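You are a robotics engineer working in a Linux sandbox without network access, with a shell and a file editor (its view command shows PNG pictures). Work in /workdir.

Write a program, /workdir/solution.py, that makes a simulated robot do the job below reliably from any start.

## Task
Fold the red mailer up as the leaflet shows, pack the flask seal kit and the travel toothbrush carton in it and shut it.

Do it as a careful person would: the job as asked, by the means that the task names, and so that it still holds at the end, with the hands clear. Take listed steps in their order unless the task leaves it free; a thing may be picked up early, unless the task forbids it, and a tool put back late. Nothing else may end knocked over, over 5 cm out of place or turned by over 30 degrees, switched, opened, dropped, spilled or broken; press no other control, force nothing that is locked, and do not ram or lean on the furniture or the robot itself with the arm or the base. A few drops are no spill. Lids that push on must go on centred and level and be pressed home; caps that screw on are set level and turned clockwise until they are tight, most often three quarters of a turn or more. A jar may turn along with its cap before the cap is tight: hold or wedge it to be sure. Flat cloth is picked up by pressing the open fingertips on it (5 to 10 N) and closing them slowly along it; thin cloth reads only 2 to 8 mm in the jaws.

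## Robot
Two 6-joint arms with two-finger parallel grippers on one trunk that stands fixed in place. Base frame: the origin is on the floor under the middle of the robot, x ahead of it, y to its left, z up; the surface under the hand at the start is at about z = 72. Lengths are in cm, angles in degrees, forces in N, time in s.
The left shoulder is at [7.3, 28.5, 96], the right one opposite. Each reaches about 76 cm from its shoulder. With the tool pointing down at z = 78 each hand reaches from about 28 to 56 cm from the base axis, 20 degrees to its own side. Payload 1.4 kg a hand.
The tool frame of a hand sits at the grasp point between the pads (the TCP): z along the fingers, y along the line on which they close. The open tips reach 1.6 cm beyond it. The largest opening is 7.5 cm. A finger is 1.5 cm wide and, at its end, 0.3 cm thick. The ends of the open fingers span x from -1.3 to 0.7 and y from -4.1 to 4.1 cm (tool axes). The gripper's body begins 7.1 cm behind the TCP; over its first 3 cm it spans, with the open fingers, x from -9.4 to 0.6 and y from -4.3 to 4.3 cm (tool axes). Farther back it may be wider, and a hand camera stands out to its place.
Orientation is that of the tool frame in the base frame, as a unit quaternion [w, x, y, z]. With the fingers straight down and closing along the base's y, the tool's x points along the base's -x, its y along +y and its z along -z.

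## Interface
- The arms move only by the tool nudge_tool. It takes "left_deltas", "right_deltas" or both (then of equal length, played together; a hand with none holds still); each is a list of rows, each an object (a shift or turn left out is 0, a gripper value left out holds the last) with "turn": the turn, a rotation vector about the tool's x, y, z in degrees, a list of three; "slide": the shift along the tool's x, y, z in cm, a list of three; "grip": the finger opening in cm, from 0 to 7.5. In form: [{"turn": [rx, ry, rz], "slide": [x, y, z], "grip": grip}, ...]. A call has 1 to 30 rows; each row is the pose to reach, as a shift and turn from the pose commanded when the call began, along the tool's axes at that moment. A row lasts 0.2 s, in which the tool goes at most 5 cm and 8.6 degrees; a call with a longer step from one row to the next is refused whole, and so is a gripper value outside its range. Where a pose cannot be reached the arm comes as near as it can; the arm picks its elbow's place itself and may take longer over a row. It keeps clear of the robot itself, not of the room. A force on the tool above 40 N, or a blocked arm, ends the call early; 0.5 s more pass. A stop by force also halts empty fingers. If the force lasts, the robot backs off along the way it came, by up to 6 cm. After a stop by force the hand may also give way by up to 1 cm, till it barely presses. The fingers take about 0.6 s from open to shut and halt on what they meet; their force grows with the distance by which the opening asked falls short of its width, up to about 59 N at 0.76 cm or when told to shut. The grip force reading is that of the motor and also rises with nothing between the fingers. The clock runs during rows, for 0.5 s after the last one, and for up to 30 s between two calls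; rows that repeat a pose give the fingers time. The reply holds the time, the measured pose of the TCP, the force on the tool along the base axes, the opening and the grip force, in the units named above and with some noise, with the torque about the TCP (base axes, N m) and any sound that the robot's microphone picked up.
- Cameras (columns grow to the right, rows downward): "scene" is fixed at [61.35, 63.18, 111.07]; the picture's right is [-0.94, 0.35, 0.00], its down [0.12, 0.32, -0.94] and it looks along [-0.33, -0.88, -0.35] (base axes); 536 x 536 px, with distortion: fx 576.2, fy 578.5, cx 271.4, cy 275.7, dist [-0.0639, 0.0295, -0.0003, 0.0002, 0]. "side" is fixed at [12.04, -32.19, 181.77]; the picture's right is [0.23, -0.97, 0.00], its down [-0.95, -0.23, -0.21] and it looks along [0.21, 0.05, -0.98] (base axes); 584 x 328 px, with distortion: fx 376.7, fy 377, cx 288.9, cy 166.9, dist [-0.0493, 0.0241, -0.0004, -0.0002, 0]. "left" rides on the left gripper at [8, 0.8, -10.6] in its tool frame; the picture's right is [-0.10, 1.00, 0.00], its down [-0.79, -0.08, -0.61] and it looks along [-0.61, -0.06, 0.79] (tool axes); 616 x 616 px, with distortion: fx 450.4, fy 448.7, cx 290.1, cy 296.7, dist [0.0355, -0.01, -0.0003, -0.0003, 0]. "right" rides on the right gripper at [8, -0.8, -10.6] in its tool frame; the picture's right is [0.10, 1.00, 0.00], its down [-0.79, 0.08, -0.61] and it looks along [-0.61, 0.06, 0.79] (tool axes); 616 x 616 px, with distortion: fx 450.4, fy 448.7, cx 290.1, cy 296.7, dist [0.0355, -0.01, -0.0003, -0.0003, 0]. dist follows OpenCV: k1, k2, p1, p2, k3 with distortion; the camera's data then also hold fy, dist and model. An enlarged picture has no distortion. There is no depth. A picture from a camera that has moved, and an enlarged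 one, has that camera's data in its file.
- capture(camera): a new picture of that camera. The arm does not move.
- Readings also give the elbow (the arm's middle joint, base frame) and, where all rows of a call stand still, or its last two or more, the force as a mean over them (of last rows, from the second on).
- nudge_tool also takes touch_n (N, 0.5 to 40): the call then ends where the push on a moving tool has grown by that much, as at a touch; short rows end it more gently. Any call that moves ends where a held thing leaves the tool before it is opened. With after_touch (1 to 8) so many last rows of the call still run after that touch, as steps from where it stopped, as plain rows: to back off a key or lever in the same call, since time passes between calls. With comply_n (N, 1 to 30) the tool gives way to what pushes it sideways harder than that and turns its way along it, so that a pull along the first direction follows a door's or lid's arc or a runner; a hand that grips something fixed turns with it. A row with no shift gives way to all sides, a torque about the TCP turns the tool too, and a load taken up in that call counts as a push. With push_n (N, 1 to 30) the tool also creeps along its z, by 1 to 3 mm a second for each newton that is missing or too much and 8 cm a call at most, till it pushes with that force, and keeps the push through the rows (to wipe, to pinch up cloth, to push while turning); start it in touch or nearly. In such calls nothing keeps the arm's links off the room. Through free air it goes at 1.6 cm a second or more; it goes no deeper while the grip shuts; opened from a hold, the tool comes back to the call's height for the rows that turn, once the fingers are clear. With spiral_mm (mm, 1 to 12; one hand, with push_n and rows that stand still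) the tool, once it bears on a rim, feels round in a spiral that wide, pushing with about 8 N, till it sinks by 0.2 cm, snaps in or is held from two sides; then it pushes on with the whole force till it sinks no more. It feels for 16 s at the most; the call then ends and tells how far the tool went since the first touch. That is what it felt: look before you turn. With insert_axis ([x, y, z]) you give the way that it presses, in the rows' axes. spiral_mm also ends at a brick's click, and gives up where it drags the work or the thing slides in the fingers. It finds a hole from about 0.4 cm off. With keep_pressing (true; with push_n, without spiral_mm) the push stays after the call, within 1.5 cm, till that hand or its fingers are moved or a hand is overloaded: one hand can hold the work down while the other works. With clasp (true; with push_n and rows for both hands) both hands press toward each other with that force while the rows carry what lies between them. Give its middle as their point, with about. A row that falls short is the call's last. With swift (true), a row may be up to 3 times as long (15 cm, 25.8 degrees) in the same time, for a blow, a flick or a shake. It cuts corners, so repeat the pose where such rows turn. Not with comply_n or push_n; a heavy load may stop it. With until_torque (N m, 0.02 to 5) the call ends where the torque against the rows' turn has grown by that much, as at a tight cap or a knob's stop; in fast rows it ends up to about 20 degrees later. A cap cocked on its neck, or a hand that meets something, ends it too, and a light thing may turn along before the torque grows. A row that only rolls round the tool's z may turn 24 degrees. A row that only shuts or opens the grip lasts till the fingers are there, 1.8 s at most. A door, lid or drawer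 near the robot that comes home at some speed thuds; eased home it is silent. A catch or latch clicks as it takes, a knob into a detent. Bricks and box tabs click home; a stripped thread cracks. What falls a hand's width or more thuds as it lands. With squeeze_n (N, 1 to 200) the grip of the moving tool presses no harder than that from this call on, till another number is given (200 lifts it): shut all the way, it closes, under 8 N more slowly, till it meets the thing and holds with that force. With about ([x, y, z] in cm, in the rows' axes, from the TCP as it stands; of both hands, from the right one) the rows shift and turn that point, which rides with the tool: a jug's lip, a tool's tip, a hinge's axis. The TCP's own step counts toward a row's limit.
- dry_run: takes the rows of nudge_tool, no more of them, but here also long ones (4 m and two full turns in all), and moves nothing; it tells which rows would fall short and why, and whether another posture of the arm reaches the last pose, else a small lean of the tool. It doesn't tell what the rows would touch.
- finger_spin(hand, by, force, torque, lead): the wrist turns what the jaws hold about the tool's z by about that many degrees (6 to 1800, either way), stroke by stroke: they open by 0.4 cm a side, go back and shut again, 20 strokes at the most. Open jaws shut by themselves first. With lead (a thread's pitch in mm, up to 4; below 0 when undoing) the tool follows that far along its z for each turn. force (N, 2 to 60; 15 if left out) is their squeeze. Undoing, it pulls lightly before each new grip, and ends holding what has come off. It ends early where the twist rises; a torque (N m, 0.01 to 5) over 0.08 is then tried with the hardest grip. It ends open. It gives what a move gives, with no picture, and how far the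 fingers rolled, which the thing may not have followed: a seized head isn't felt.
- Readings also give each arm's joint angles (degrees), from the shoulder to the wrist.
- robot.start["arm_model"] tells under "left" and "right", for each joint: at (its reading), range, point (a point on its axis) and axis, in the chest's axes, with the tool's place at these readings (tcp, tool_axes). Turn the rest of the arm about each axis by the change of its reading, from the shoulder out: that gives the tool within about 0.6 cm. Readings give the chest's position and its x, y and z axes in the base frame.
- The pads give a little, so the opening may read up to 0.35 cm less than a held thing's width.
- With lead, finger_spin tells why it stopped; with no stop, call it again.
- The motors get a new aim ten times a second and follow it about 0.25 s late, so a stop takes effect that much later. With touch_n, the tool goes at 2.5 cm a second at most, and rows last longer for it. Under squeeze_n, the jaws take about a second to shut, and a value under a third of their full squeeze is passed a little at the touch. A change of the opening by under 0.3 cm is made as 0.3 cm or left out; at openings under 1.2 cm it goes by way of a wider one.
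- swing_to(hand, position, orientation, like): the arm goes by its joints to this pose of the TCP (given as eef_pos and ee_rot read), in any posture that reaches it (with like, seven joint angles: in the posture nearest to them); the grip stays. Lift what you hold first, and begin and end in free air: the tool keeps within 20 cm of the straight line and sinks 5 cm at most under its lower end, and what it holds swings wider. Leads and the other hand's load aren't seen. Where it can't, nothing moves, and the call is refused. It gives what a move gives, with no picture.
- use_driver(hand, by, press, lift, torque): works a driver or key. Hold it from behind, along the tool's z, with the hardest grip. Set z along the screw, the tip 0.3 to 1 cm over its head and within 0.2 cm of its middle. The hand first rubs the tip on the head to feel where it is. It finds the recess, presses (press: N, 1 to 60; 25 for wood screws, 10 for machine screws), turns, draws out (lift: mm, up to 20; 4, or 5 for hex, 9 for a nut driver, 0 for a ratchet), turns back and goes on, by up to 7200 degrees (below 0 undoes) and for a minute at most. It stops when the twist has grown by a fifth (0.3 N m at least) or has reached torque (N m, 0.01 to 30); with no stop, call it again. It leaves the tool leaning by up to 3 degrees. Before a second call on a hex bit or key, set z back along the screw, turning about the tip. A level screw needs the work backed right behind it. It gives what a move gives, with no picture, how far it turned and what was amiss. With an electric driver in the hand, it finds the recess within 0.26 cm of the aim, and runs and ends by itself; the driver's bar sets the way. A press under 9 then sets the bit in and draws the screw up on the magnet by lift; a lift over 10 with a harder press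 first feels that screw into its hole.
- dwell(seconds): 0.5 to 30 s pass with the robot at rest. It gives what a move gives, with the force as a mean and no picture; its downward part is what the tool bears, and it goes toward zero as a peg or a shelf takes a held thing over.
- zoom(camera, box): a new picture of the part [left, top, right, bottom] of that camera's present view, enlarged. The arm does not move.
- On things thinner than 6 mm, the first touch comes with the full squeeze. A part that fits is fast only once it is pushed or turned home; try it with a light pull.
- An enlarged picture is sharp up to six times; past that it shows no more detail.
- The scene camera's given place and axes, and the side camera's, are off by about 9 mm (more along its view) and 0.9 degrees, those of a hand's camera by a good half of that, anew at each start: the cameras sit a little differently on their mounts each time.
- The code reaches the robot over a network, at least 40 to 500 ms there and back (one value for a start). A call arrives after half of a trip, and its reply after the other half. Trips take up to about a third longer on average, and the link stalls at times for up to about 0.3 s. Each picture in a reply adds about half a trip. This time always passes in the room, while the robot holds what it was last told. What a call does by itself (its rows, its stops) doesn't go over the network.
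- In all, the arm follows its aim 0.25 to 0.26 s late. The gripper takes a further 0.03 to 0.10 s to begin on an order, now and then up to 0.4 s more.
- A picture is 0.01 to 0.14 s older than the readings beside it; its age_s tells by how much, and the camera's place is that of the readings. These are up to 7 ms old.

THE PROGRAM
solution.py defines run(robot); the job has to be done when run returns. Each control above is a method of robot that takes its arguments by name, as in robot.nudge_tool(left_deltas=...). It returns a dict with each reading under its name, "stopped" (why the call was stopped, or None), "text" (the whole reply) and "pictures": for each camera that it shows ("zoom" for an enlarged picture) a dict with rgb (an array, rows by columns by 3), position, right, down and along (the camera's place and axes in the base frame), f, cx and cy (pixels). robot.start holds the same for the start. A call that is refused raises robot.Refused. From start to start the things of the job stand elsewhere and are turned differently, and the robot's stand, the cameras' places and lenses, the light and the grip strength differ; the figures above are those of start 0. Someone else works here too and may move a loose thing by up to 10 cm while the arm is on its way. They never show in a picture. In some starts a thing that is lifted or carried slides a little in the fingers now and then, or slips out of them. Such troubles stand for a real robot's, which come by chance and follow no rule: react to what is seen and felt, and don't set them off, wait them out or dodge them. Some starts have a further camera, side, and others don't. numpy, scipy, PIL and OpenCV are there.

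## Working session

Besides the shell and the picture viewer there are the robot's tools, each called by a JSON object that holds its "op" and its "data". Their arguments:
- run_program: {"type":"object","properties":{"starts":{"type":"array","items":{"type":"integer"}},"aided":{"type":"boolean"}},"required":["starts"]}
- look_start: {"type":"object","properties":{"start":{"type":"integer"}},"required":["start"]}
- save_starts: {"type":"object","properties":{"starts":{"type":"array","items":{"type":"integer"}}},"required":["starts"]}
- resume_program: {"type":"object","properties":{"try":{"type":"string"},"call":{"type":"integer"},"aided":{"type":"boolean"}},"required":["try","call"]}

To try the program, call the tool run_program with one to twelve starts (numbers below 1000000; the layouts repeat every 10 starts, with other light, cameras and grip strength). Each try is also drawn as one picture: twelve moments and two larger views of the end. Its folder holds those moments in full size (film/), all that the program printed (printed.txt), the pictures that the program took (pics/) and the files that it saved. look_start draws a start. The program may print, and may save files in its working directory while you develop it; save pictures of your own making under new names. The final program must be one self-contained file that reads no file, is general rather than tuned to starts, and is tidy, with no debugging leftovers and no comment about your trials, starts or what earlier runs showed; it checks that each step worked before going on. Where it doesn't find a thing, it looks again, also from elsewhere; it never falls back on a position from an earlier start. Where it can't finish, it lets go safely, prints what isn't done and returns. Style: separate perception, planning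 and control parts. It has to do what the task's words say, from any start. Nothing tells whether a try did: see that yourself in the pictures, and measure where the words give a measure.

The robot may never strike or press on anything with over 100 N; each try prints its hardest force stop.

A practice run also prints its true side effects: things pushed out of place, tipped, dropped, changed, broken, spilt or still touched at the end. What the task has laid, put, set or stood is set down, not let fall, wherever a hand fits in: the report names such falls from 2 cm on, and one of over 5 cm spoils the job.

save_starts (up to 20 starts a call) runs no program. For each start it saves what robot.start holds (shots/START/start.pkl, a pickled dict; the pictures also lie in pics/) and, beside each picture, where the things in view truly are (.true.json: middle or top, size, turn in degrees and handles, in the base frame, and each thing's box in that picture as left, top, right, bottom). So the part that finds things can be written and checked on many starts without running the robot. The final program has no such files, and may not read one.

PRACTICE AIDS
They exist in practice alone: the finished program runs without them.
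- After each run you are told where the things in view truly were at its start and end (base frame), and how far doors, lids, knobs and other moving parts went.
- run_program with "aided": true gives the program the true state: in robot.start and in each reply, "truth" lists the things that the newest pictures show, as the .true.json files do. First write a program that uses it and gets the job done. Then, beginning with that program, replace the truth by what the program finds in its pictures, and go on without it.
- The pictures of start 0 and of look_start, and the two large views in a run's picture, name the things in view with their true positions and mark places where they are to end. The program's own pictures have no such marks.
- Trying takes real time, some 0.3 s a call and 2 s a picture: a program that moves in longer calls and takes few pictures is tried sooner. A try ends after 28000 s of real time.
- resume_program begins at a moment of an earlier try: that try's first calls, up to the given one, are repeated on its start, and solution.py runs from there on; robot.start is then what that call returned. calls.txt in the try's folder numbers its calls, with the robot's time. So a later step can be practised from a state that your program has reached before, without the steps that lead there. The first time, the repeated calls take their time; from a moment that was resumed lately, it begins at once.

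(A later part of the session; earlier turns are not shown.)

```bash
cd /workdir; cat src/g_moves.py src/h_look.py
```

```text
GAZE = np.array([-0.36, 0.0, 0.933])


def gazing(arm, R, target, distance):
    """Poses with axes R from which the camera has the target in the clear part of its picture, above the fingers."""
    return placed(R, arm.mount[:3, 3] + distance * GAZE, target)


def plan_view(room, arm, other, target, distance, source):
    """An easy pose from which the hand's camera sees the target, from about the direction `source`."""
    R = np.array([hand(x, y, camera) for x in range(-60, 31, 15) for y in range(-60, 61, 15)
                  for camera in range(0, 360, 30)])
    T = np.concatenate([gazing(arm, R, target, distance * k) for k in (1.0, 0.85)])
    off = np.degrees(np.arccos(np.clip(-(T[:, :3, :3] @ GAZE) @ unit(source), -1, 1)))
    travel = np.abs(arm.kin.solve(T) - arm.q) @ JOINT_REACH
    cost = off + 0.04 * travel + 2 * np.maximum(18 - arm.margin(T), 0) + np.repeat((0, 8), len(R))
    T = T[np.argsort(cost)[:300]]
    gaps = room.clearance(arm, T, FULL_OPEN, other)
    if room.mailer is not None:
        nearness = np.min(list(room.mailer.gaps(arm.camera(T)[:, :3, 3]).values()), 0)
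        gaps = np.minimum(gaps, nearness / 3)
    for berth in (5, 3):
        usable = (arm.margin(T) > 6) & (gaps > berth)
        if usable.any():
            return T[usable][0]
    raise Trouble('the %s hand finds no place to look from' % arm.name)


def plan_sightings(room, arm, other, count, seed):
    """Poses that show the flat blank to the hand's camera, and that between them tell the most about the arm."""
    rng, box = np.random.default_rng(seed), room.mailer
    rim = np.concatenate([RIMS[name][0] for name in PANELS])[::4]
    rim = apply(box.pose, rim[(np.abs(rim[:, 0]) > 10.5) | (np.abs(rim[:, 1] - 5.3) > 16.5)])
    T = np.array([gazing(arm, hand(rng.uniform(-50, 15), arm.side * rng.uniform(-15, 58), rng.uniform(0, 360)),
                         apply(box.pose, (rng.uniform(-12, 12), rng.uniform(-8, 18), 0)), rng.uniform(23, 36))
                  for _ in range(1500)])
    seen = apply(inv(arm.camera(T)), rim)
    across, down = np.moveaxis(seen[..., :2] / np.maximum(seen[..., 2:], 1), -1, 0)
    clear = (np.abs(across) < 0.55) & (down > -0.58) & (down < np.where(np.abs(across) < 0.2, 0.3, -0.15))
    T = T[(clear.mean(1) > 0.25) & (arm.margin(T) > 10)]
    T = T[room.clearance(arm, T, FULL_OPEN, other) > 5.5]
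    if len(T) < count:
        raise Trouble('the %s hand cannot get a view of the blank' % arm.name)

    q = arm.kin.solve(T)
    cameras = [e.true_pose(q) @ arm.mount @ e.mount
               for e in (Errors(arm.kin, v) for v in np.vstack([0 * Errors.SPREAD, 0.1 * np.diag(Errors.SPREAD)]))]
    J = np.stack([np.hstack([(C - cameras[0])[:, :3, 3] / 0.006, rotvec((C @ inv(cameras[0]))[:, :3, :3]) / 0.012])
                  for C in cameras[1:]], -1)
    gains, known, chosen = J.swapaxes(1, 2) @ J, np.eye(J.shape[-1]), []
    for _ in range(count):
        worth = np.linalg.slogdet(known + gains)[1]
        worth[chosen] = 0
        chosen.append(int(worth.argmax()))
        known += gains[chosen[-1]]
    tour, last = [], arm.q
    while chosen:
        tour.append(min(chosen, key=lambda i: np.abs(q[i] - last) @ JOINT_REACH))
        chosen.remove(tour[-1])
        last = q[tour[-1]]
    return T[tour]


class Flank:
    """The mailer's frame for work on its right (+1) or left (-1) side: u runs outward on that side."""

    def __init__(self, box, side):
        self.pose, self.side = box.pose, side
        self.letter = 'R' if side > 0 else 'L'
        self.side_wall = [name + self.letter for name in ('outer', 'top', 'inner')]

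    def vector(self, u, v, w):
        return self.pose[:3, :3] @ (self.side * u, v, w)

    def point(self, u, v, w):
        return self.pose[:3, 3] + self.vector(u, v, w)

    def axes(self, lean_u, lean_v, camera):
        return self.pose[:3, :3] @ hand(self.side * lean_u, lean_v, 90 + self.side * (camera - 90))

    def tip(self, posture, place, point=TIP):
        return placed(self.axes(*posture), point, self.point(*place))

    def rest(self, posture, place, opening=0.0, point=TIP):
        return resting(self.axes(*posture), opening, point, self.point(*place))


def pad_point(R, opening, outward):
    """The end of the pad of the finger that lies toward `outward`."""
    return TIP + (0, np.sign(R[:, 1] @ outward) * opening / 2, 0)


def easy_axes(arm, point):
    """Fingers down, the camera toward the arm's shoulder, and the wrist leant that way as far as the reach needs."""
    back = arm.kin.point[0, :2] - point[:2]
    lean = np.interp(np.linalg.norm(back), (45, 64, 70), (0, 32, 42)) * unit(back)
    return hand(*lean, bearing(*back))


Nook = namedtuple('Nook', 'place outward')


def _nook_pairs():
    """Inner corners of the blank's outline that face each other, so that two fingertips can hold it between them."""
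    pairs = []
    for s in (1, -1):
        front = Nook(np.array([-14.85 * s, -5.9, 0]), unit((-s, -1, 0)))
        back = Nook(np.array([14.85 * s, 5.9, 0]), unit((s, 1, 0)))
        flap = Nook(np.array([8.9 * s, 21.45, 0]), unit((s, 0.75, 0)))
        notch = Nook(np.array([0, -11.05, 0]), unit((0, -1, 0)))
        for pair in ((front, back), (front, flap), (notch, flap)):
            pairs += [pair, pair[::-1]]
    return pairs


NOOK_PAIRS = _nook_pairs()


def clear_of(nook, box, T, out, up):
    """The pose T in a nook, drawn out of it and raised."""
    return shifted(T, out * box.pose[:3, :3] @ nook.outward + up * UP)


def plan_drag(room, arms, goal):
    """Two fingertips in nooks of the flat blank take it toward the goal, as far as they can in one stroke.

    Returns the blank's poses and, for each arm, its nook and its poses.
    """
    box = room.mailer
    shift, turn = np.subtract(goal[:2], (box.x, box.y)), wrap(goal[2] - box.yaw)
    count = int(max(np.linalg.norm(shift) / 1.5, abs(turn) / 4)) + 2
    way = [box.at(*((box.x, box.y) + min(1.0, 1.8 * s) * shift), box.yaw + s * turn)
           for s in np.linspace(0, 1, count)]
    options = []
    for nooks in NOOK_PAIRS:
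        strokes, ease = {}, np.full(count, 25.0)
        for arm, nook in zip(arms, nooks):
            points = np.array([apply(b.pose, nook.place) for b in way])
            poses = np.array([resting(easy_axes(arm, p), 0.0, TIP, p) for p in points])
            clear = np.array([clear_of(nook, b, T, 1.6, 4) for b, T in zip(way, poses)])
            strokes[arm] = nook, poses
            ease = np.min([ease, arm.margin(poses), arm.margin(clear) + 4, 8 + 2 * gap_to_leaflet(arm, poses),
                           8 * (points[:, 0] - room.table_x)], 0)
        ease = np.minimum(ease, 0.75 * arms_gap(*[arm.balls(strokes[arm][1], 0.0) for arm in arms]))
        for least in (8, 4.5):
            reached = count if ease.min() > least else int((ease > least).argmin())
            if reached > 1:
                options.append((least, reached, ease[:reached].min(),
                                {arm: (nook, poses[:reached]) for arm, (nook, poses) in strokes.items()}))
    if not options:
        raise Trouble('the blank lies where the two hands cannot take hold of it')
    _, reached, _, strokes = max(options, key=lambda option: option[:3])
    return way[:reached], strokes


def item_grasps(item):
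    """Tool poses, in the item's frame, that take it across its width."""
    return [resting(hand(lean, tilt, camera), item.size[1], TIP, (0, 0, 0.35 - item.size[2] / 2))
            for camera in (0, 180) for lean in (0, -15, 15, -30, 30) for tilt in (0, -8, 8)]


def is_aside(item, box):
    """Whether an item lies clear of all the folding."""
    ends = apply(item.pose, np.outer((-0.5, 0.5), item.size * (1, 0, 0)))
    return (np.abs(ends[:, 1]).min() - item.size[1] / 2 > 38
            and np.linalg.norm(ends[:, :2] - (box.x, box.y), axis=1).min() - item.size[1] / 2 > 28)


def parking_places(room, item):
    """Free places for an item at its end of the table; `room` is without that item."""
    side = 1 if item.pose[1, 3] > room.mailer.y else -1
    places = [Item(shifted(on_table(x, side * y, yaw), item.size[2] / 2 * UP), item.size)
              for y in (42, 45, 49) for x in (42, 49, 36) for yaw in (0, 180)]
    return [place.pose for place in places
            if is_aside(place, room.mailer) and place.pose[0, 3] - item.size[0] / 2 > room.table_x
            and all(gap(place.pose, other.pose)[0] > 12 for other in room.items.values())]


def plan_carry(room, arms, item, goals):
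    """The arm, grasp and goal with which an item is moved most easily; `room` is without that item."""
    options = []
    for arm, grasp in itertools.product(arms, item_grasps(item)):
        T = np.array([item.pose] + goals) @ grasp
        ease = np.minimum(arm.margin(T), arm.margin(shifted(T, 5 * UP))).clip(max=25)
        ease = np.minimum(ease, 30 * room.clearance(arm, T, item.size[1] + 1.2, skip=['table']))
        upright = 0.1 * np.degrees(np.arccos(-grasp[2, 2]))
        options += [(min(ease[0], e) - upright - 0.3 * i, arm, grasp, goals[i]) for i, e in enumerate(ease[1:])]
    if not options:
        raise Trouble('there is no free place for an article')
    return max(options, key=lambda option: option[0])[1:]


class Crease:
    """A point on a crease that lies on the table, and the way in which its panel sticks out from there."""

    def __init__(self, flank, place, out, camera, tilt=0.0):
        self.origin, self.out = flank.point(*place, CARD / 2), flank.vector(*out, 0)
        self.along = flank.vector(abs(out[1]), abs(out[0]), 0)
        self._axes = lambda lean: flank.axes(*(lean * np.array(out) + tilt * np.abs(out[::-1])), camera)

    def radial(self, angle):
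        return cosd(angle) * self.out + sind(angle) * UP

    def point(self, angle, radius, behind=0.0):
        return self.origin + radius * self.radial(angle) - behind * self.radial(angle + 90)

    def polar(self, point):
        d = point - self.origin
        return bearing(d @ self.out, d[2]), np.hypot(d @ self.out, d[2])

    def tip(self, lean, out, up):
        return placed(self._axes(lean), TIP, self.origin + out * self.out + (up - CARD / 2) * UP)

    def rest(self, lean, out, up, opening=0.0):
        """Like tip, but `up` is the height of the lowest fingertip and `out` that of the outer finger's pad."""
        R = self._axes(lean)
        return resting(R, opening, self.pad(opening), self.origin + out * self.out + (up - CARD / 2) * UP)

    def pad(self, opening):
        return TIP + (0, np.sign(self._axes(0)[:, 1] @ self.out) * opening / 2, 0)

    def behind(self, lean, angle, radius, offset=0.5):
        """The shut fingers' tip against the outside of the panel."""
        return placed(self._axes(lean), TIP, self.point(angle, radius, offset))


def against(box, panel, spot, R, opening=0.0, point=TIP):
    """The pose with axes R that has `point` over a spot of a panel and that finger just touching its outside."""
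    F = box.frames()[panel]
    T = placed(R, point, apply(F, (*spot, 0)))
    P, radii = apply(inv(F) @ T, finger_centres(opening)), BALL_RADII[:FINGERS]
    normals, offsets = HULLS[panel]
    beside = np.maximum((P[:, :2] @ normals.T - offsets).max(1), 0)
    over = (beside < radii) & (finger_centres(opening)[:, 1] * point[1] >= 0)
    return shifted(T, -(P[over, 2] + np.sqrt(radii[over] ** 2 - beside[over] ** 2)).max() * F[:3, 2])


def pushing(box, panel, spot, R, force=0.0, off=0.0, opening=0.0, point=TIP):
    """The step in which a fingertip pushes on the outside of a panel, or stands `off` from it."""
    normal = box.frames()[panel][:3, 2]
    return Step(shifted(against(box, panel, spot, R, opening, point), -off * normal), opening, force * normal)


def between(x, table):
    """The row of a table {x: values} at x."""
    return [np.interp(x, list(table), column) for column in np.transpose(list(table.values()))]


def face_grasp(box, panel, spot, lean, camera):
    """The pose, in the mailer's frame, that takes a panel by its faces from beyond its far edge."""
    F = panel_frames(box.angles)[panel]
    R = F[:3, :3] @ rot((1, 0, 0), -90 * np.sign(spot[1])) @ hand(lean, 0, camera)
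    return placed(R, TIP, apply(F, (*spot, CARD / 2)))


def wall_grasp(room, u, lean, camera):
    """A grasp of the front wall; the inner finger stays above what is packed."""
    return face_grasp(room.mailer, 'front', (u, -9.7 if room.packed else -8.85), lean, camera)


def astride(box, R, opening, u):
    """The pose with axes R that has one fingertip on the lid and the other on the tuck flap."""
    frames, across = box.frames(), box.pose[:3, 0]
    tips = finger_centres(opening)[BALL_DEPTH[:FINGERS] > 1] @ R.T
    ahead = (tips - tips.mean(0)) @ R[:, 1] * (R[:, 1] @ box.pose[:3, 1]) < 0
    faces = [(frames['flap'], tips[ahead]), (frames['lid'], tips[~ahead])]
    offsets = [F[:3, 2] @ F[:3, 3] - (finger @ F[:3, 2]).max() - 0.17 for F, finger in faces]
    offsets.append(u + across @ (box.pose[:3, 3] - R @ TIP))
    return pose(R, np.linalg.solve([F[:3, 2] for F, _ in faces] + [across], offsets))


def plan_turn(room, arms, goal):
    """One hand on the front wall takes the mailer toward the goal, as far as it can.

    Returns the arm, its grasp in the mailer's frame, and the mailer's poses.
    """
    box, end = room.mailer, on_table(*goal)
    count = int(max(gap(box.pose, end)[0] / 2.5, gap(box.pose, end)[1] / 8)) + 2
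    poses = np.array([blend(box.pose, end, s) for s in np.linspace(0, 1, count)])
    options = []
    for arm, u, lean, camera in itertools.product(arms, (-6, -3.5, 3.5, 6), (-30, -15, 0, 15, 30), (0, 180)):
        grasp = wall_grasp(room, u, lean, camera)
        ease = arm.margin(poses @ grasp).clip(max=25)
        if ease[:2].min() < 6:
            continue
        centres = arm.balls(poses @ grasp, 3.0)
        own = box.gaps(apply(box.pose @ inv(poses), centres))
        gaps = [g for name, g in own.items() if not name.startswith('front')]
        gaps += [g for name, g in room.gaps(centres).items() if name not in own]
        ease = np.minimum(ease, 12 * (np.min(gaps, 0) - BALL_RADII).min(-1))
        reached = count if ease.min() > 6 else int((ease > 6).argmin())
        if reached > 1:
            options.append((reached, ease[:reached].min() - 0.1 * abs(lean) - 0.3 * abs(u), arm, grasp))
    if not options:
        raise Trouble('the mailer stands where no hand can take hold of it')
    reached, _, arm, grasp = max(options, key=lambda option: option[:2])
    return arm, grasp, poses[:reached]


class Lookout:
    """Takes the hands' cameras to where they can see, and keeps the room up to date."""

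    SEARCH_SPOTS = [(x, y) for y in (22, -22, 42, -44, 0) for x in (36, 53)]
    SOURCES = ((-0.4, 0.55, 0.8), (-0.62, 0.35, 0.8), (-0.12, 0.55, 0.85))
    LOW_SOURCES = ((0, 0.9, 0.42), (-0.3, 0.8, 0.55))

    def __init__(self, rig):
        self.rig, self.room = rig, rig.room
        self.fixed = [name for name in ('side', 'scene') if name in rig.robot.start['pictures']]

    def view(self, arm, target, distance, source):
        goal = plan_view(self.room, arm, self.rig.other(arm), np.asarray(target, float), distance, source)
        self.rig.go(arm, goal, FULL_OPEN, hold=2)
        return self.rig.picture(arm.name)

    def view_spot(self, x, y, distance):
        """A picture of a spot on the table from above, by the nearer hand."""
        arm = self.rig.left if y > 0 else self.rig.right
        back = arm.kin.point[0, :2] - (x, y)
        if abs(y) < 20:
            self.rig.park(self.rig.other(arm))
        return self.view(arm, (x, y, TABLE_Z), distance, (*(back / 110), 1))

    def find_blank(self, pictures):
        for spots in ([], [(42, 12), (42, -12)], self.SEARCH_SPOTS):
            pictures = pictures + [self.view_spot(x, y, 40) for x, y in spots]
            box, score = search_mailer(Mailer(43, 0, 0), pictures, (18, 30, 175), (3, 3, 10))
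            if score > 0.6:
                self.room.mailer, _ = search_mailer(box, pictures, (3, 3, 8), (1, 1, 2))
                return
        raise Trouble('the blank is nowhere to be seen')

    def survey(self):
        """Find the things roughly, then use the flat blank to learn how far the arms' readings are off."""
        rig, room = self.rig, self.room
        pictures = [Picture(data, rig.arms, name) for name, data in rig.robot.start['pictures'].items()]
        for article in (KIT, CARTON):
            for _, item in self._candidates(article, pictures)[:1]:
                room.items[article] = item
        self.find_blank(pictures)
        for seed in range(3):
            pictures = []
            for arm in rig.arms:
                rig.park(rig.other(arm))
                for T in plan_sightings(room, arm, rig.other(arm), 11, seed):
                    with suppress(Trouble):
                        rig.go(arm, T, FULL_OPEN, hold=2)
                        pictures.append(rig.picture(arm.name))
            if self._calibrate(pictures):
                room.table_x = min(room.table_x, max(apply(room.mailer.pose, OUTLINE)[:, 0].min() + 2, 25.0))
                return
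            for arm in rig.arms:
                arm.recalibrate(Errors(arm.kin))
                rig.park(arm)
            self.find_blank([rig.picture(name) for name in self.fixed + ['left', 'right']])
        raise Trouble('the cameras do not agree about the blank')

    def _calibrate(self, pictures):
        """Fit the arms' errors to the pictures, each round starting from the last; tells whether they agree."""
        arms = self.rig.arms
        for rough in (True, False, False):
            sightings = list(filter(None, (sight_blank(picture, self.room.mailer, rough) for picture in pictures)))
            if len(sightings) < 4:
                return False
            errors, self.room.mailer, misses = calibrate(arms, sightings, self.room.mailer)
            for arm in arms:
                arm.recalibrate(errors[arm])
        return all(sum(s.arm is arm and miss < 3 for s, miss in zip(sightings, misses)) >= 9 for arm in arms)

    @staticmethod
    def _candidates(article, pictures):
        return sorted((found for p in pictures for found in search_item(article, p)), key=lambda found: -found[0])

    def item(self, article):
        """Look closely at where an article lies on the table; search for it if it is no longer there."""
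        def leads():
            if article in self.room.items:
                yield self.room.items[article].pose[:2, 3]
            for _, item in self._candidates(article, [self.rig.picture(name) for name in self.fixed])[:3]:
                yield item.pose[:2, 3]
            yield from self.SEARCH_SPOTS

        for spot in leads():
            for _ in range(3):
                found = self._candidates(article, [self.view_spot(*spot, 27)])
                if not found:
                    break
                score, item = found[0]
                if score > 0.7 and np.linalg.norm(item.pose[:2, 3] - spot) < 5:
                    self.room.items[article] = item
                    return item
                spot = item.pose[:2, 3]
        raise Trouble('the %s is nowhere to be seen on the table' % article.name)

    def still_there(self, arm, article):
        """Whether the article is still under the hand that hovers over it."""
        return lies_as_seen(article, self.room.items[article], self.rig.picture(arm.name))

    def shows_inside(self, article):
        """Whether the article lies in the open mailer."""
        box = self.room.mailer
        picture = self.view(self.rig.left, apply(box.pose, (0, 0, 2)), 30, box.pose[:3, :3] @ (-0.1, -0.2, 1))
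        return tinted_area(article, picture, Item(shifted(box.pose, 3 * UP), (18.5, 10, 1))) > 6

    def mailer(self, *arms, **doubts):
        """Look at the mailer with the hands that are free: both, unless they are named."""
        arms, expected = arms or self.rig.arms, self.room.mailer
        target = apply(expected.pose, (0, 2, 2))
        choices = [[unit(source) * (1, arm.side, 1) for arm in arms]
                   for source in (self.LOW_SOURCES if expected.angles['lid'] > 30 else self.SOURCES)]
        fits = []
        for sources in sorted(choices, key=lambda choice: edge_on(expected, doubts, target + 37 * np.array(choice))):
            pictures = [self.view(arm, target, 37, source) for arm, source in zip(arms, sources)]
            fits.append(track_mailer(expected, pictures, doubts))
            box, verdict = min(fits, key=lambda fit: (not fit[1].sound, -fit[1].share))
            if verdict.share > 0.5:
                self.room.mailer = box
            if verdict.sound:
                break
        if verdict.share < 0.56:
            raise Trouble('the mailer does not look as it should')
        return box
```

```bash
cd /workdir; cat src/i_skills.py; sed -n 1,260p src/j_job.py
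```

```text
def hold_down(rig, arm, flank, posture, place, rise=0.0):
    """Press the mailer to the table with the shut fingers, at a place that may have risen off it."""
    T = flank.rest(posture, place)
    arm.point = TIP
    rig.go(arm, shifted(T, (rise + 2.5) * UP), 0.0)
    lead = rig.settle(arm, shifted(T, (rise + 0.6) * UP), 0.15, 2)
    if rise:
        rig.move(arm, Step(shifted(T, lead + rise * UP), None, -5 * UP), hold=1)
    try:
        rig.move(arm, Step(shifted(T, lead), None, -22 * UP), hold=1)
    except Trouble:
        rig.move(arm, Step(shifted(T, lead), None, -17 * UP), hold=1)


def let_go(rig, arm, way=0.5):
    """Stop pressing, lift the fingers, and draw them back."""
    up = shifted(arm.aim, 2 * UP)
    rig.move(arm, Step(arm.aim, None, (0, 0, 0)), up, shifted(up, -way * up[:3, 2]))


def grip_card(rig, arm, T, squeeze):
    """Take a panel by its faces."""
    arm.point = TIP
    rig.go(arm, shifted(T, -4.5 * T[:3, 2]), 3.2 if rig.room.packed else 3.8)
    rig.settle(arm, T, 0.2, 1)
    rig.pinch(arm, squeeze)
    if not 0.08 < arm.opening < 0.8:
        raise Trouble('the fingers have missed the card')


def release_card(rig, arm):
    rig.release(arm, 2.6 if rig.room.packed else 3.5)
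    rig.move(arm, shifted(arm.aim, -5 * arm.aim[:3, 2]))


def back_off(rig):
    """Let go of whatever the hands touch, and draw them out along their fingers."""
    for arm in rig.arms:
        arm.load = NO_LOAD
        with suppress(Trouble):
            rig.move(arm, Step(arm.pose, None, (0, 0, 0)), hold=2)
    for arm in rig.arms:
        if rig.room.clearance(arm, arm.pose, arm.opening) < 2:
            with suppress(Trouble):
                rig.release(arm, arm.opening + 1.5 if arm.opening > 0.08 else None)
            with suppress(Trouble):
                rig.move(arm, shifted(arm.pose, 1.5 * UP - 6 * arm.pose[:3, 2]), hold=2, speed=6)


def hover(rig, arm, item, grasp):
    """Bring the open fingers over an item; returns how far the aim has to lead them."""
    T, arm.point = item.pose @ grasp, TIP
    rig.go(arm, shifted(T, (item.size[2] + 2.2) * UP), min(FULL_OPEN, item.size[1] + 3))
    return rig.settle(arm, shifted(T, (item.size[2] + 0.5) * UP), 0.2, 2)


def pick_up(rig, arm, item, grasp, lead):
    """Take the item under the fingers and lift it; returns the hand's pose in the item's frame."""
    rig.move(arm, shifted(item.pose @ grasp, lead), hold=1, speed=6)
    rig.pinch(arm, 12)
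    if abs(arm.opening - item.size[1]) > 0.6:
        raise Trouble('the fingers have not closed across the article')
    held = inv(item.pose) @ arm.pose
    arm.load = apply(inv(held), np.outer(np.linspace(-1, 1, 5), (item.size[0] / 2 - 1.2, 0, 0)))
    rig.move(arm, shifted(arm.aim, 2.5 * UP), speed=8)
    return held


def set_down(rig, arm, T, height):
    """Come down on the pose T from that height and let go; tells whether the fingers still had their load."""
    rig.go(arm, shifted(T, (height + 1.5) * UP), speed=12)
    lead = rig.settle(arm, shifted(T, height * UP), 0.2, 2)
    kept = arm.opening > 1
    if kept:
        rig.move(arm, shifted(T, lead - 0.1 * UP), hold=1, speed=5)
    rig.release(arm, arm.opening + 1.2)
    arm.load = NO_LOAD
    rig.move(arm, shifted(T, (height + 3) * UP))
    return kept


def pry(rig, arm, crease, lever, top):
    """Push on an edge that lies flat, toward a crease, and lift it by friction so that the crease takes a set."""
    opening, force = 2.5, 10.0
    arm.point = crease.pad(opening)

    def at(angle, radius):
        return crease.rest(9, radius * cosd(angle), radius * sind(angle), opening)

    rig.go(arm, shifted(at(0, lever + 1.8), 2.5 * UP), opening)
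    lead = rig.settle(arm, shifted(at(0, lever + 1.6), 0.6 * UP), 0.15, 2)
    rig.move(arm, Step(shifted(at(0, lever + 1.5), lead), None, -2 * UP),
             Step(at(0, lever), None, -force * crease.out - 2 * UP), hold=2, speed=4)
    rig.move(arm, *[Step(at(a, lever), None, 1.5 * crease.radial(a + 90) - force * crease.radial(a))
                    for a in np.linspace(0, top, 16)[1:]], speed=4.5, hold=1)
    reached, _ = crease.polar(apply(arm.pose, arm.point))
    rig.move(arm, Step(at(reached, lever + 2.2), None, (0, 0, 0)), speed=5)


def scoop(rig, arm, crease, lever, height):
    """Slide the shut fingers under a panel's raised edge."""
    arm.point = TIP
    rig.go(arm, crease.rest(50, lever + 2.2, 2), 0.0)
    lead = rig.settle(arm, crease.rest(50, lever + 1, 0.5), 0.2, 1)
    rig.move(arm, *[shifted(crease.rest(50, r, height), lead) for r in (lever, lever - 1.5)], speed=5, hold=1)


def sweep(rig, arm, crease, radius, leans, start, end, force=4.5):
    """Lead a wall from behind, from one angle to another."""
    angles = np.linspace(start, end, int(abs(end - start) / 11) + 2)
    rig.move(arm, *[Step(crease.behind(np.interp(a, (45, 110, 150), leans), a, radius), None,
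                         force * crease.radial(a + 90)) for a in angles],
             speed=6 if force else 8, hold=2 if force else 0)


def spring_back(rig, arm, crease, radius, leans, top):
    """Let a wall that was bent well past its place come back, and leave it."""
    sweep(rig, arm, crease, radius, leans, top - 10, 0.5 * top, 0)
    rig.move(arm, shifted(arm.aim, 3 * crease.out + UP))


def crease_wall(rig, arm, crease, radius, leans, start):
    """Bend a wall over as far as it goes and keep it there, so that it comes back to about upright."""
    sweep(rig, arm, crease, radius, leans, start, 135)
    sweep(rig, arm, crease, radius, leans, 135, 148, 13)
    rig.wait(25)
    spring_back(rig, arm, crease, radius, leans, 148)


def fold_in(rig, arm, flank, at, start, top, force):
    """Bend an ear or a wing from outside; `at(angle, force, off)` gives the fingertip's step."""
    arm.point = TIP
    T = at(start, 0, 1.1).pose
    rig.go(arm, shifted(T, flank.vector(3.2, 0, 0.8)), 0.0)
    rig.settle(arm, T, 0.2, 1)
    rig.move(arm, *[at(a, force, 0) for a in np.linspace(start, top, 14)], speed=6, hold=2)
    rig.wait(8)
    rig.move(arm, *[at(a, 0, 0) for a in np.linspace(top, 62, 6)[1:]], speed=8)
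    rig.move(arm, shifted(arm.aim, flank.vector(3, 0, 1)))


# ===========================================================================
# The job
# ===========================================================================

Station = namedtuple('Station', 'place slack')
SIDEWAYS = Station((43, 9, 178), (2.0, 3.0, 5.0))
FACING = Station((41, 0, -90), (1.2, 2.5, 4.0))
SLANTED = Station((40, 0.5, -59), (1.0, 2.0, 3.0))

# How far the hand leans outward behind a wall that is bent by 45, 110 and 150 degrees.
FRONT_LEANS, BACK_LEANS = (50, 45, 45), (58, 43, 28)

# Postures of the hand (lean outward, lean backward, bearing of the camera) by how far a panel is bent.
EAR_POSTURES = {
    'back': {-5: (36, -6, -180), 20: (40, 0, -168), 45: (46, 0, -156), 70: (46, -6, -153), 140: (46, -30, -153)},
    'front': {-15: (26, -22, -125), 20: (34, -30, -125), 45: (48, -24, -125), 70: (55, -16, -125), 140: (55, 5, -125)}}
SIDE_POSTURES = {45: (50, -10, -90), 90: (35, -16, -90), 135: (15, -20, -90), 175: (0, -20, -90)}
WING_POSTURES = {0: (60, 0, -125), 30: (60, 3, -118), 60: (60, -10, -120), 120: (60, -30, -120), 150: (52, -48, -132)}

# By the lid's angle as it is leant forward: how far the flap gives under a fingertip that presses straight down.
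FLAP_GIVE = {0: 15, 12: 19, 24: 18, 35: 15, 44: 11}

# The pinch that tucks the flap in: the angles of the lid and the flap, and the push downward and toward the back.
TUCK = ((44, 88, 3, 1.5), (44, 105, 3, 2.5), (44, 120, 3, 2.5), (56, 118, 4.5, 1.5), (66, 115, 4.5, 1))


class Job:
    """The steps of the leaflet; each is looked over, and done again if need be."""

    def __init__(self, robot):
        self.room = Room()
        self.rig = Rig(robot, self.room)
        self.eyes = Lookout(self.rig)

    @property
    def box(self):
        return self.room.mailer

    def expect(self, **angles):
        self.room.mailer = self.box.bent(**angles)

    def look(self, **doubts):
        """Look the mailer over; if that fails, once more, with the hands setting out from their parking places."""
        try:
            self.eyes.mailer(**doubts)
        except Trouble:
            back_off(self.rig)
            for arm in self.rig.arms:
                self.rig.park(arm)
            self.eyes.mailer(**doubts)

    def until(self, done, action, tries=3, **doubts):
        """Do something, then look, until it is done; `doubts` name the creases that it may leave anywhere."""
        reason = 'it would not stay'
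        for attempt in range(tries):
            if done():
                return
            try:
                action(attempt)
            except Trouble as trouble:
                reason = str(trouble)
                back_off(self.rig)
            self.look(**doubts)
        if not done():
            raise Trouble(reason)

    def steps(self):
        return [('finding the things', self.eyes.survey), ('making room', self.make_room),
                ('raising the front and back walls', self.raise_walls), ('folding the ears in', self.fold_ears),
                ('rolling the side walls over', self.roll_sides), ('packing', self.pack),
                ('bending the wings and the tuck flap', self.bend_lid), ('shutting the lid', self.shut)]

    # --- carrying the two articles ---

    def _carry(self, article, goals, height):
        """Take an article to one of its goals, coming down on it from that height."""
        rig, room = self.rig, self.room
        item = room.items[article]
        arm, grasp, goal = plan_carry(room.without(article), rig.arms, item, goals)
        rig.park(rig.other(arm))
        lead = hover(rig, arm, item, grasp)
        if not self.eyes.still_there(arm, article):
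            rig.move(arm, shifted(arm.aim, 3 * UP))
            raise Trouble('the %s has been moved' % article.name)
        held = pick_up(rig, arm, item, grasp, lead)
        del room.items[article]
        try:
            kept = set_down(rig, arm, goal @ held, height)
        except Trouble:
            set_down(rig, arm, item.pose @ held, 0.7)
            raise
        if not kept:
            raise Trouble('the %s has slipped out of the fingers' % article.name)
        return Item(goal, item.size)

    def _put_aside(self, article, _):
        places = parking_places(self.room.without(article), self.room.items[article])
        self.room.items[article] = self._carry(article, places, 0.7)

    def make_room(self):
        for article in (KIT, CARTON):
            self.until(lambda: is_aside(self.eyes.item(article), self.box), partial(self._put_aside, article), 5)

    # --- moving the mailer ---

    def _at(self, station):
        x, y, yaw = station.place
        return (np.abs([self.box.x - x, self.box.y - y, wrap(self.box.yaw - yaw)]) < station.slack).all()

    def _drag(self, _):
        rig = self.rig
        way, strokes = plan_drag(self.room, rig.arms, SIDEWAYS.place)

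        def outside(arm, box, T, out, up):
            return clear_of(strokes[arm][0], box, T, out, up)

        for arm in rig.arms:
            rig.park(arm)
        for arm, (_, poses) in strokes.items():
            arm.point = TIP
            rig.go(arm, outside(arm, way[0], poses[0], 1.5, 3), 0.0)
        rig.play({arm: [outside(arm, way[0], poses[0], 1.5, 0.5),
                        Step(outside(arm, way[0], poses[0], 1.5, 0), None, -1.5 * UP)]
                  for arm, (_, poses) in strokes.items()}, hold=1, speed=6)
        paths = {}
        for arm, (_, poses) in strokes.items():
            points = apply(poses, TIP)
            ahead = unit(np.gradient(points, axis=0) * (1, 1, 0) + 1e-6)
            ahead[0] = 0
            across = unit(apply(strokes[rig.other(arm)][1], TIP) - points)
            paths[arm] = [Step(T, None, push) for T, push in zip(poses, 2 * across + 1.5 * ahead - UP)]
        rig.play(paths, speed=6, hold=2)
        self.room.mailer = way[-1]
        rig.play({arm: [shifted(arm.aim, (apply(arm.aim, TIP) - apply(arm.pose, TIP)) * (1, 1, 0))]
                  for arm in strokes}, speed=4, hold=2)
        rig.play({arm: [Step(outside(arm, way[-1], arm.pose, 1.1, 0), None, (0, 0, 0)),
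                        outside(arm, way[-1], arm.pose, 1.6, 4)] for arm in strokes})

    def _turn(self, station, _):
        rig = self.rig
        arm, grasp, poses = plan_turn(self.room, rig.arms, station.place)
        rig.park(rig.other(arm))
        grip_card(rig, arm, poses[0] @ grasp, 14)
        held = inv(poses[0]) @ arm.aim
        rig.move(arm, *shifted(poses @ held, 0.4 * UP), speed=8, turn=24)
        rig.settle(arm, poses[-1] @ held, 0.2, 1)
        self.room.mailer = self.box.at(*poses[-1][:2, 3], bearing(*poses[-1][:2, 0]))
        release_card(rig, arm)

    def bring_to(self, station):
        self.until(lambda: self._at(station), partial(self._turn, station), 4)

    # --- leaflet 2: front and back walls ---

    def _loosen(self, attempt):
        """Give both creases enough of a set for a fingertip to get under the front wall and under the lid."""
        rig, worker, holder = self.rig, self.rig.left, self.rig.right
        flank = Flank(self.box, 1)
        front = Crease(flank, (2.7, -5.15), (0, -1), 0)
        rig.park(worker)
        hold_down(rig, holder, flank, (10, 30, 0), (0, 8.5, CARD))
        if self.box.angles['back'] < 7:
            pry(rig, worker, Crease(flank, (0, 5.15), (0, -1), 0), 15.8, 44 + 6 * attempt)
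        self.expect(base=10, back=10)
        scoop(rig, worker, front, 6.3, 0.2)
        let_go(rig, holder)
        hold_down(rig, holder, flank, (10, 35, 0), (2.7, 1.0, CARD))
        self.expect(front=25)
        sweep(rig, worker, front, 5.2, FRONT_LEANS, 15, 58)
        spring_back(rig, worker, front, 5.2, FRONT_LEANS, 58)
        let_go(rig, holder)

    def _raise_back(self, attempt):
        rig, worker, holder = self.rig, self.rig.right, self.rig.left
        rig.park(worker)
        hold_down(rig, holder, Flank(self.box, 1), (0, -55, 0), (0, -2, CARD), 7 * sind(self.box.angles['base']))
        self.expect(base=0)
        crease, worker.point = Crease(Flank(self.eyes.mailer(worker, back=4), 1), (0, 5.15), (0, 1), 0), TIP
        rig.go(worker, crease.rest(55, 26, 2), 0.0)
        lead = rig.settle(worker, crease.rest(55, 23, 0.5), 0.2, 1)
        rig.move(worker, *[shifted(crease.rest(55, r, w), lead) for r, w in ((21.5, 0.4), (19, 0.7))], speed=5, hold=1)
        way = ((15, 19), (30, 18.5), (43, 18), (55, 17), (63, 15), (68, 13), (72, 9), (72, 6.3))
        rig.move(worker, *[Step(crease.behind(55, a, r), None, 25 / r * crease.radial(a + 90)) for a, r in way],
                 speed=8)
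        self.expect(back=86, back_earL=-14, back_earR=-14)
        crease_wall(rig, worker, crease, 5.6, BACK_LEANS, 72)
        let_go(rig, holder, 5)

    def _raise_front(self, attempt):
        rig, worker, holder = self.rig, self.rig.left, self.rig.right
        rig.park(worker)
        hold_down(rig, holder, Flank(self.box, 1), (24, 6, 92), (10.7, 2.8, CARD))
        crease = Crease(Flank(self.eyes.mailer(worker), 1), (8.0, -5.15), (0, -1), -8, -4)
        scoop(rig, worker, crease, 6.3, 0.4)
        self.expect(front=86, front_earL=-14, front_earR=-14)
        crease_wall(rig, worker, crease, 5.2, FRONT_LEANS, 15)
        let_go(rig, holder, 1)

    def raise_walls(self):
        def bent(name):
            return self.box.angles[name]

        self.until(lambda: self._at(SIDEWAYS), self._drag, 5)
        self.until(lambda: bent('back') > 4 and bent('front') > 12, self._loosen, base=8, back=8, front=12)
        self.until(lambda: bent('back') > 70, self._raise_back, base=2, back=10, back_earL=6, back_earR=6)
        self.until(lambda: bent('front') > 70, self._raise_front, front=10, front_earL=6, front_earR=6)

    # --- leaflet 3: ears ---

    def _fold_ear(self, side, wall, attempt):
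        rig, worker, holder = self.rig, self.rig.on_side(side), self.rig.on_side(-side)
        rig.park(worker)
        hold_down(rig, holder, Flank(self.box, -side), (25, -25, -90), (3, 0.2 if wall == 'back' else -1.7, CARD))
        box = self.eyes.mailer(worker)
        flank = Flank(box, side)
        ear = wall + '_ear' + flank.letter
        start = min(box.angles[ear] - 5 * attempt, 60)

        def at(angle, force, off):
            leaning = np.interp(angle, (95, 140), (86, 66)) if force else box.angles[wall]
            leaning = np.interp(angle - start, (0, 15), (box.angles[wall], leaning))
            return pushing(box.bent(**{ear: angle, wall: leaning}), ear, (12.7 * side, 9.3 if wall == 'back' else -9.3),
                           flank.axes(*between(angle, EAR_POSTURES[wall])), force, off)

        fold_in(rig, worker, flank, at, start, 146 if wall == 'back' else 137, 2.4)
        self.expect(**{ear: 83, wall: 65})
        let_go(rig, holder, 6)

    def fold_ears(self):
        for side, letter in ((1, 'R'), (-1, 'L')):
            for wall in ('back', 'front'):
                ear = wall + '_ear' + letter
                self.bring_to(FACING)
                self.until(lambda: self.box.angles[ear] > 65, partial(self._fold_ear, side, wall),
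                           **{ear: 12, wall: 10})

    # --- leaflet 4 and 5: side walls ---

    def _hold_front(self, holder):
        """Grip the front wall; returns a function for the holder's step that leans the wall and presses it down."""
        box = self.box
        grasp = wall_grasp(self.room, -4.6 * holder.side, -35 * holder.side, 90 + 90 * holder.side)
        grip_card(self.rig, holder, box.pose @ grasp, 30)
        held = inv(box.frames()['front']) @ holder.aim
        return lambda lean, force: Step(box.bent(front=lean).frames()['front'] @ held, None, -force * UP)

    def _right_back_wall(self, arm):
        """Push the back wall upright by a wing of the lid: its ear would be in the way of the side wall's top."""
        box, flank = self.box, Flank(self.box, -arm.side)

        def at(angle, force=0.0, off=0.0):
            return pushing(box.bent(back=angle), 'wing' + flank.letter, (11.5 * flank.side, 16.8),
                           flank.axes(60, -15, -160), force, off)

        start, arm.point = box.angles['back'] - 2, TIP
        self.rig.go(arm, shifted(at(start, 0, 1.2).pose, flank.vector(4, 0, 1)), 0.0)
        self.rig.move(arm, at(start, 0, 1.2), *[at(a, 1) for a in np.linspace(start, 94, 4)], speed=7, hold=2)
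        self.rig.move(arm, at(79), shifted(at(79).pose, flank.vector(5, 0, 1)))
```

```bash
cd /workdir; sed -n 260,520p src/j_job.py
```

```text
        self.rig.move(arm, at(79), shifted(at(79).pose, flank.vector(5, 0, 1)))
        self.expect(back=87)

    def _rolling(self, side, angle, force=1.0, off=0.0):
        """The fingertip's step behind the inner wall when a straight side panel has been rolled by that angle."""
        flank, curl = Flank(self.box, side), max(angle - 90, 0)
        outer, top, inner = flank.side_wall
        box = self.box.bent(**{outer: min(angle, 90), top: 0.6 * curl, inner: 0.4 * curl})
        R, opening = flank.axes(*between(angle, SIDE_POSTURES)), np.interp(angle, (125, 170), (0, 7.4))
        step = pushing(box, inner, (20.2 * side, -2.2), R, np.interp(angle, (80, 100), (1.5, 3.3)), off, opening,
                       pad_point(R, opening, flank.vector(-1, 0, 0)))
        drag = np.interp(angle, (90, 130), (0, 1.5)) * side * box.frames()[inner][:3, 0]
        return step._replace(push=force * (step.push + drag))

    def _raising(self, side, angle, force=1.0, off=0.0):
        """The step of the open jaws round a curled side panel whose outer wall has been raised by that angle."""
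        flank = Flank(self.box, side)
        lean, opening = between(angle, {25: (52, 7.4), 55: (45, 7.4), 90: (24, 5.8)})
        R, outer = flank.axes(lean, -18, -90), flank.side_wall[0]
        return pushing(self.box.bent(**{outer: angle}), outer, (14.6 * side, -2.2), R, 3 * force, off, opening,
                       pad_point(R, opening, flank.vector(1, 0, 0)))

    def _lift_side(self, side, holding):
        """Tip the mailer so that a fingertip gets under the side panel, and bend that until it stays off the table."""
        rig, worker, holder = self.rig, self.rig.on_side(side), self.rig.on_side(-side)
        flank, worker.point = Flank(self.box, side), TIP
        crease = Crease(flank, (9.84, -2.2), (1, 0), -90, -10)
        rig.go(worker, crease.rest(50, 15.5, 2), 0.0)
        lead = rig.settle(worker, crease.rest(50, 14.8, 0.5), 0.2, 1)
        tipped = shifted(turn_about(flank.point(-23, 0, 0), flank.vector(0, -side, 0), 3), 0.6 * UP)
        rig.move(holder, holding(84, 0), tipped @ holding(82, 0).pose, speed=5, hold=2)
        rig.move(worker, *[shifted(crease.rest(50, r, 0.3), lead) for r in (13.5, 10.6)], speed=5, hold=1)
        rig.move(holder, holding(84, 3), holding(87, 12), speed=5, hold=2)
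        rig.move(worker, *[self._rolling(side, a) for a in (15, 28, 41, 54)], speed=7, hold=2)
        rig.wait(4)
        rig.move(worker, *[self._rolling(side, a, 0) for a in (37, 26, 17)], speed=7)
        rig.move(worker, shifted(worker.aim, flank.vector(5, 0, 0.5)))
        self.expect(**{flank.side_wall[0]: 23})

    def _roll_over(self, side):
        """Roll the side wall over the ears, then pinch it and stroke it down, which draws the tab into its slot."""
        rig, worker, flank = self.rig, self.rig.on_side(side), Flank(self.box, side)
        outer, top, inner = flank.side_wall
        start, curled = self.box.angles[outer], self.box.angles[top] + self.box.angles[inner] > 50
        lead, end = (self._raising, 90) if curled else (self._rolling, 175)

        def over(u, height, opening, force):
            return Step(flank.tip((0, -20, -90), (u, -2.2, height)), opening, -force * UP)

        first, worker.point, clicks = lead(side, start, 0, 0.8), TIP, rig.clicks
        rig.go(worker, shifted(first.pose, flank.vector(4, 0, 2)), first.grip)
        rig.move(worker, first, *[lead(side, a) for a in np.linspace(start, end, 26)], speed=6, hold=2)
        rig.move(worker, over(8.2, 4.8, 5.2, 3) if curled else over(9.65, 5, 7.4, 3), speed=5, hold=1)
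        rig.wait(15)
        rig.move(worker, over(9.0, 3.5, 4.6, 3) if curled else over(9.65, 3.5, 6, 3), over(9.65, 2, 3.6, 3),
                 speed=5, hold=1)
        if worker.miss() > 1.3:
            raise Trouble('the inner wall has slipped from under the finger')
        self.expect(**{outer: 90, top: 75, inner: 103, 'front_ear' + flank.letter: 89, 'back_ear' + flank.letter: 89})
        for _ in range(3):
            rig.move(worker, over(9.5, 3.2, 1.5, 0), hold=1)
            rig.pinch(worker, 20)
            if not 2.5 * CARD < worker.opening < 5 * CARD:
                raise Trouble('the fingers have not closed round the side wall')
            rig.move(worker, over(9.5, 2.8, None, 18), over(9.5, 2.2, None, 26), hold=1, speed=3)
            rig.release(worker, worker.opening + 0.7)
            if rig.clicks > clicks:
                break
        rig.move(worker, over(9.5, 2.5, 3.0, 0), hold=2)
        rig.move(worker, over(9.5, 8.5, None, 0))

    def _press_home(self, side, along, force):
        rig, worker = self.rig, self.rig.on_side(side)
        T, worker.point = Flank(self.box, side).tip((5, -8, 0), (9.3, along, 6.7)), TIP
        rig.go(worker, shifted(T, 2 * UP), 0.0)
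        lead = rig.settle(worker, shifted(T, 0.7 * UP), 0.15, 2)
        rig.move(worker, Step(shifted(T, lead), None, -force * UP), hold=2)
        let_go(rig, worker, 2)

    def _is_rolled(self, side):
        return self.box.angles[Flank(self.box, side).side_wall[0]] > 80

    def _roll_side(self, side, attempt):
        rig, worker, holder = self.rig, self.rig.on_side(side), self.rig.on_side(-side)
        (outer, top, inner), clicks = Flank(self.box, side).side_wall, rig.clicks
        rig.park(worker)
        holding = self._hold_front(holder)
        rig.move(holder, holding(self.box.angles['front'], 6), holding(87, 12), speed=5, hold=2)
        self.expect(front=87)
        if self.box.angles[outer] < 14:
            self._lift_side(side, holding)
            if self.eyes.mailer(worker, **{outer: 8}).angles[outer] < 14:
                raise Trouble('the side panel has not come off the table')
        if not self._is_rolled(side):
            if not self._is_rolled(-side):
                self._right_back_wall(worker)
            self._roll_over(side)
            self.eyes.mailer(worker, **{outer: 4, top: 4, inner: 8})
            if not self._is_rolled(side):
                raise Trouble('the side wall has sprung open')
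        if rig.clicks == clicks and not self._is_rolled(-side):
            self._right_back_wall(worker)
        self._press_home(side, (-0.5, 0.5, -1.5)[attempt % 3], 14 if rig.clicks > clicks else 21)
        self.expect(front=88, back=88, **{top: 92, inner: 87})
        release_card(rig, holder)

    def roll_sides(self):
        for side, letter in ((-1, 'L'), (1, 'R')):
            self.bring_to(FACING)
            clicks = self.rig.clicks
            self.until(lambda: self.rig.clicks > clicks and self._is_rolled(side), partial(self._roll_side, side), 4,
                       **{'outer' + letter: 4, 'inner' + letter: 8, 'front': 4, 'back': 4})

    # --- packing ---

    def _put_in(self, article, yaws, _):
        item, floor = self.eyes.item(article), CARD + sum(self.room.packed.values())
        self._carry(article, [self.box.pose @ pose(rot(UP, yaw), (0, v, floor + item.size[2] / 2))
                              for v in (0.1, -0.4) for yaw in yaws], 7.3 - floor)

    def pack(self):
        for article, yaws in ((KIT, (90, -90)), (CARTON, (0, 180))):
            self.bring_to(FACING)
            self.until(lambda: article not in self.room.items and self.eyes.shows_inside(article),
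                       partial(self._put_in, article, yaws), 6)
            self.room.packed[article] = article.size[2]

    # --- leaflet 6: wings and tuck flap ---

    def _fold_wing(self, side, attempt):
        rig, worker, holder = self.rig, self.rig.on_side(side), self.rig.on_side(-side)
        rig.park(worker)
        rig.move(holder, self._hold_front(holder)(self.box.angles['front'], 12), hold=1)
        box, flank = self.box, Flank(self.box, side)
        wing = 'wing' + flank.letter

        def at(angle, force, off):
            return pushing(box.bent(**{wing: angle, 'lid': box.angles['lid'] + 5 * cosd(angle) * (force > 0)}), wing,
                           (12.5 * side, 16.8), flank.axes(*between(angle, WING_POSTURES)), force, off)

        fold_in(rig, worker, flank, at, max(box.angles[wing] - 10, 0), 148 + 6 * attempt, 3.4)
        self.expect(**{wing: 88})
        release_card(rig, holder)

    def _bend_flap(self, _):
        """Take the flap by its faces and turn it over; the lid is pushed back meanwhile, to spare the wrist."""
        rig, worker, holder = self.rig, self.rig.left, self.rig.right
        rig.park(worker)
        rig.move(holder, self._hold_front(holder)(self.box.angles['front'], 15), hold=1)
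        box = self.box
        grip_card(rig, worker, box.pose @ face_grasp(box, 'flap', (-3, 23.6), -40, 180), 40)
        held = inv(box.frames()['flap']) @ worker.aim

        def at(flap, lid, force):
            frames = box.bent(flap=flap, lid=lid).frames()
            return Step(frames['flap'] @ held, None, -force * frames['lid'][:3, 2])

        rig.move(worker, *[at(box.angles['flap'] + s * (118 - box.angles['flap']), -37 * s, 4.5 * s)
                           for s in np.linspace(0, 1, 5)[1:]], speed=5, hold=3)
        rig.wait(10)
        rig.move(worker, at(100, -29, 2), at(75, -18, 0), at(66, -13, 0), speed=5, hold=2)
        self.expect(flap=65, lid=-14)
        release_card(rig, worker)
        release_card(rig, holder)

    def bend_lid(self):
        for side, wing in ((1, 'wingR'), (-1, 'wingL')):
            self.bring_to(FACING)
            self.until(lambda: self.box.angles[wing] > 80, partial(self._fold_wing, side), lid=3, **{wing: 10})
        self.bring_to(FACING)
        self.until(lambda: self.box.angles['flap'] > 48, self._bend_flap, lid=8, flap=12)

    # --- leaflet 7: lid ---

    def _over_lid(self, pitch):
        """The left hand's axes for work on the lid, with the wrist leant toward the mailer's front by that angle."""
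        flank = Flank(self.box, -1)
        return rot(flank.vector(-1, 0, 0), pitch) @ flank.axes(27, 0, 0)

    def _leaning(self, lid, flap, force):
        """The step in which the nearer finger bears on the flap, and the farther one stays clear of the lid."""
        R, opening = self._over_lid(-8), 3.8
        T = against(self.box.bent(flap=flap, lid=lid), 'flap', (1.2, 23.4), R, opening,
                    pad_point(R, opening, -self.box.pose[:3, 1]))
        return Step(T, opening, -force * UP)

    def _riding(self, lid, flap, opening, force, shove=0.0):
        """The step in which the fingertips bear on the lid and on its flap, either side of their crease."""
        R = self._over_lid(lid + flap / 2 - 90)
        return Step(astride(self.box.bent(flap=flap, lid=lid), R, opening, 1.2), opening,
                    self.box.pose[:3, :3] @ (0, shove, -force))

    def _pressing(self, lid, pitch=3, opening=6.8, force=4.0, off=0.0):
        """The step in which the farther finger presses on the lid."""
        R = self._over_lid(pitch)
        T = against(self.box.bent(lid=lid), 'lid', (1.2, 17), R, opening, pad_point(R, opening, self.box.pose[:3, 1]))
        return Step(shifted(T, off * UP), opening, -force * UP)

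    def _lean_lid(self, worker):
        """Lead the lid forward by its flap until the wings have entered; pressed from above, the mailer stays put."""
        rig, lid, flap = self.rig, self.box.angles['lid'], self.box.angles['flap']
        first = self._leaning(lid, flap, 0)
        rig.go(worker, shifted(first.pose, 3 * UP), first.grip)
        rig.settle(worker, shifted(first.pose, 0.6 * UP), 0.15, 1)
        self.expect(lid=max(lid, 44))
        way = [self._leaning(angle, flap + give, 3) for angle, give in FLAP_GIVE.items() if angle > lid + 5]
        return rig.track(worker, way, limit=1.2, speed=5)

    def _tuck_in(self, worker, lead):
        """Pinch the flap against the lid, and lower the two until the flap's edge is inside."""
        rig, lid, flap = self.rig, self.box.angles['lid'], self.box.angles['flap']
        way = [(lid, flap, 5.2, 3), (lid, flap + 2, min(7.4, 8.7 * cosd(flap / 2 + 1)), 3)]
        way += [(a, b, 8.7 * cosd(b / 2), *push) for a, b, *push in TUCK]
        lead = rig.track(worker, [self._riding(*point) for point in way], lead, 1.2, speed=5)
        self.expect(lid=70, flap=107)
        rig.track(worker, [self._pressing(69, 22, 5.0), self._pressing(72, 12, 5.6)], 0.7 * lead, 1.2, speed=4)

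    def _close(self, attempt):
        """The lid is pressed home only with its flap inside: once pressed, it stays too low for another tuck."""
        rig, worker, holder = self.rig, self.rig.left, self.rig.right
        rig.park(holder)
        worker.point = TIP
        if self.box.angles['lid'] < 60:
            lead = self._lean_lid(worker)
            hold_down(rig, holder, Flank(self.box, 1), (25, -6, -100), (9.55, 1.2, 6.5))
            if holder.miss() > 1.5:
                raise Trouble('the fingers have slipped off the side wall')
            self._tuck_in(worker, lead)
            let_go(rig, holder, 6)
            with suppress(Trouble):
                self.eyes.mailer(holder, lid=5, flap=12)
        else:
            rig.go(worker, self._pressing(self.box.angles['lid'], off=2).pose, 6.8)
        if self.box.angles['lid'] + self.box.angles['flap'] > 160:
            rig.move(worker, self._pressing(max(78, self.box.angles['lid'])), self._pressing(90, force=6),
                     self._pressing(90, force=12 + 4 * attempt), speed=4, hold=2)
            rig.wait(5)
        rig.move(worker, Step(worker.aim, None, (0, 0, 0)), shifted(worker.aim, 11 * UP))
        self.expect(lid=50, flap=58)
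        rig.park(holder)
        rig.park(worker)
        self.expect(lid=91, flap=88, wingL=89, wingR=89)

    def shut(self):
        self.bring_to(SLANTED)
        self.until(lambda: self.box.angles['lid'] > 85, self._close, 4, lid=15, flap=6)
        for arm in self.rig.arms:
            self.rig.park(arm)


def run(robot):
    job = Job(robot)
    steps = job.steps()
    for i, (_, step) in enumerate(steps):
        try:
            step()
        except Exception as trouble:
            back_off(job.rig)
            print('Stopped: %s. Not done: %s.' % (trouble, ', '.join(name for name, _ in steps[i:])))
            return
    print('The mailer is folded, packed and shut.')
```

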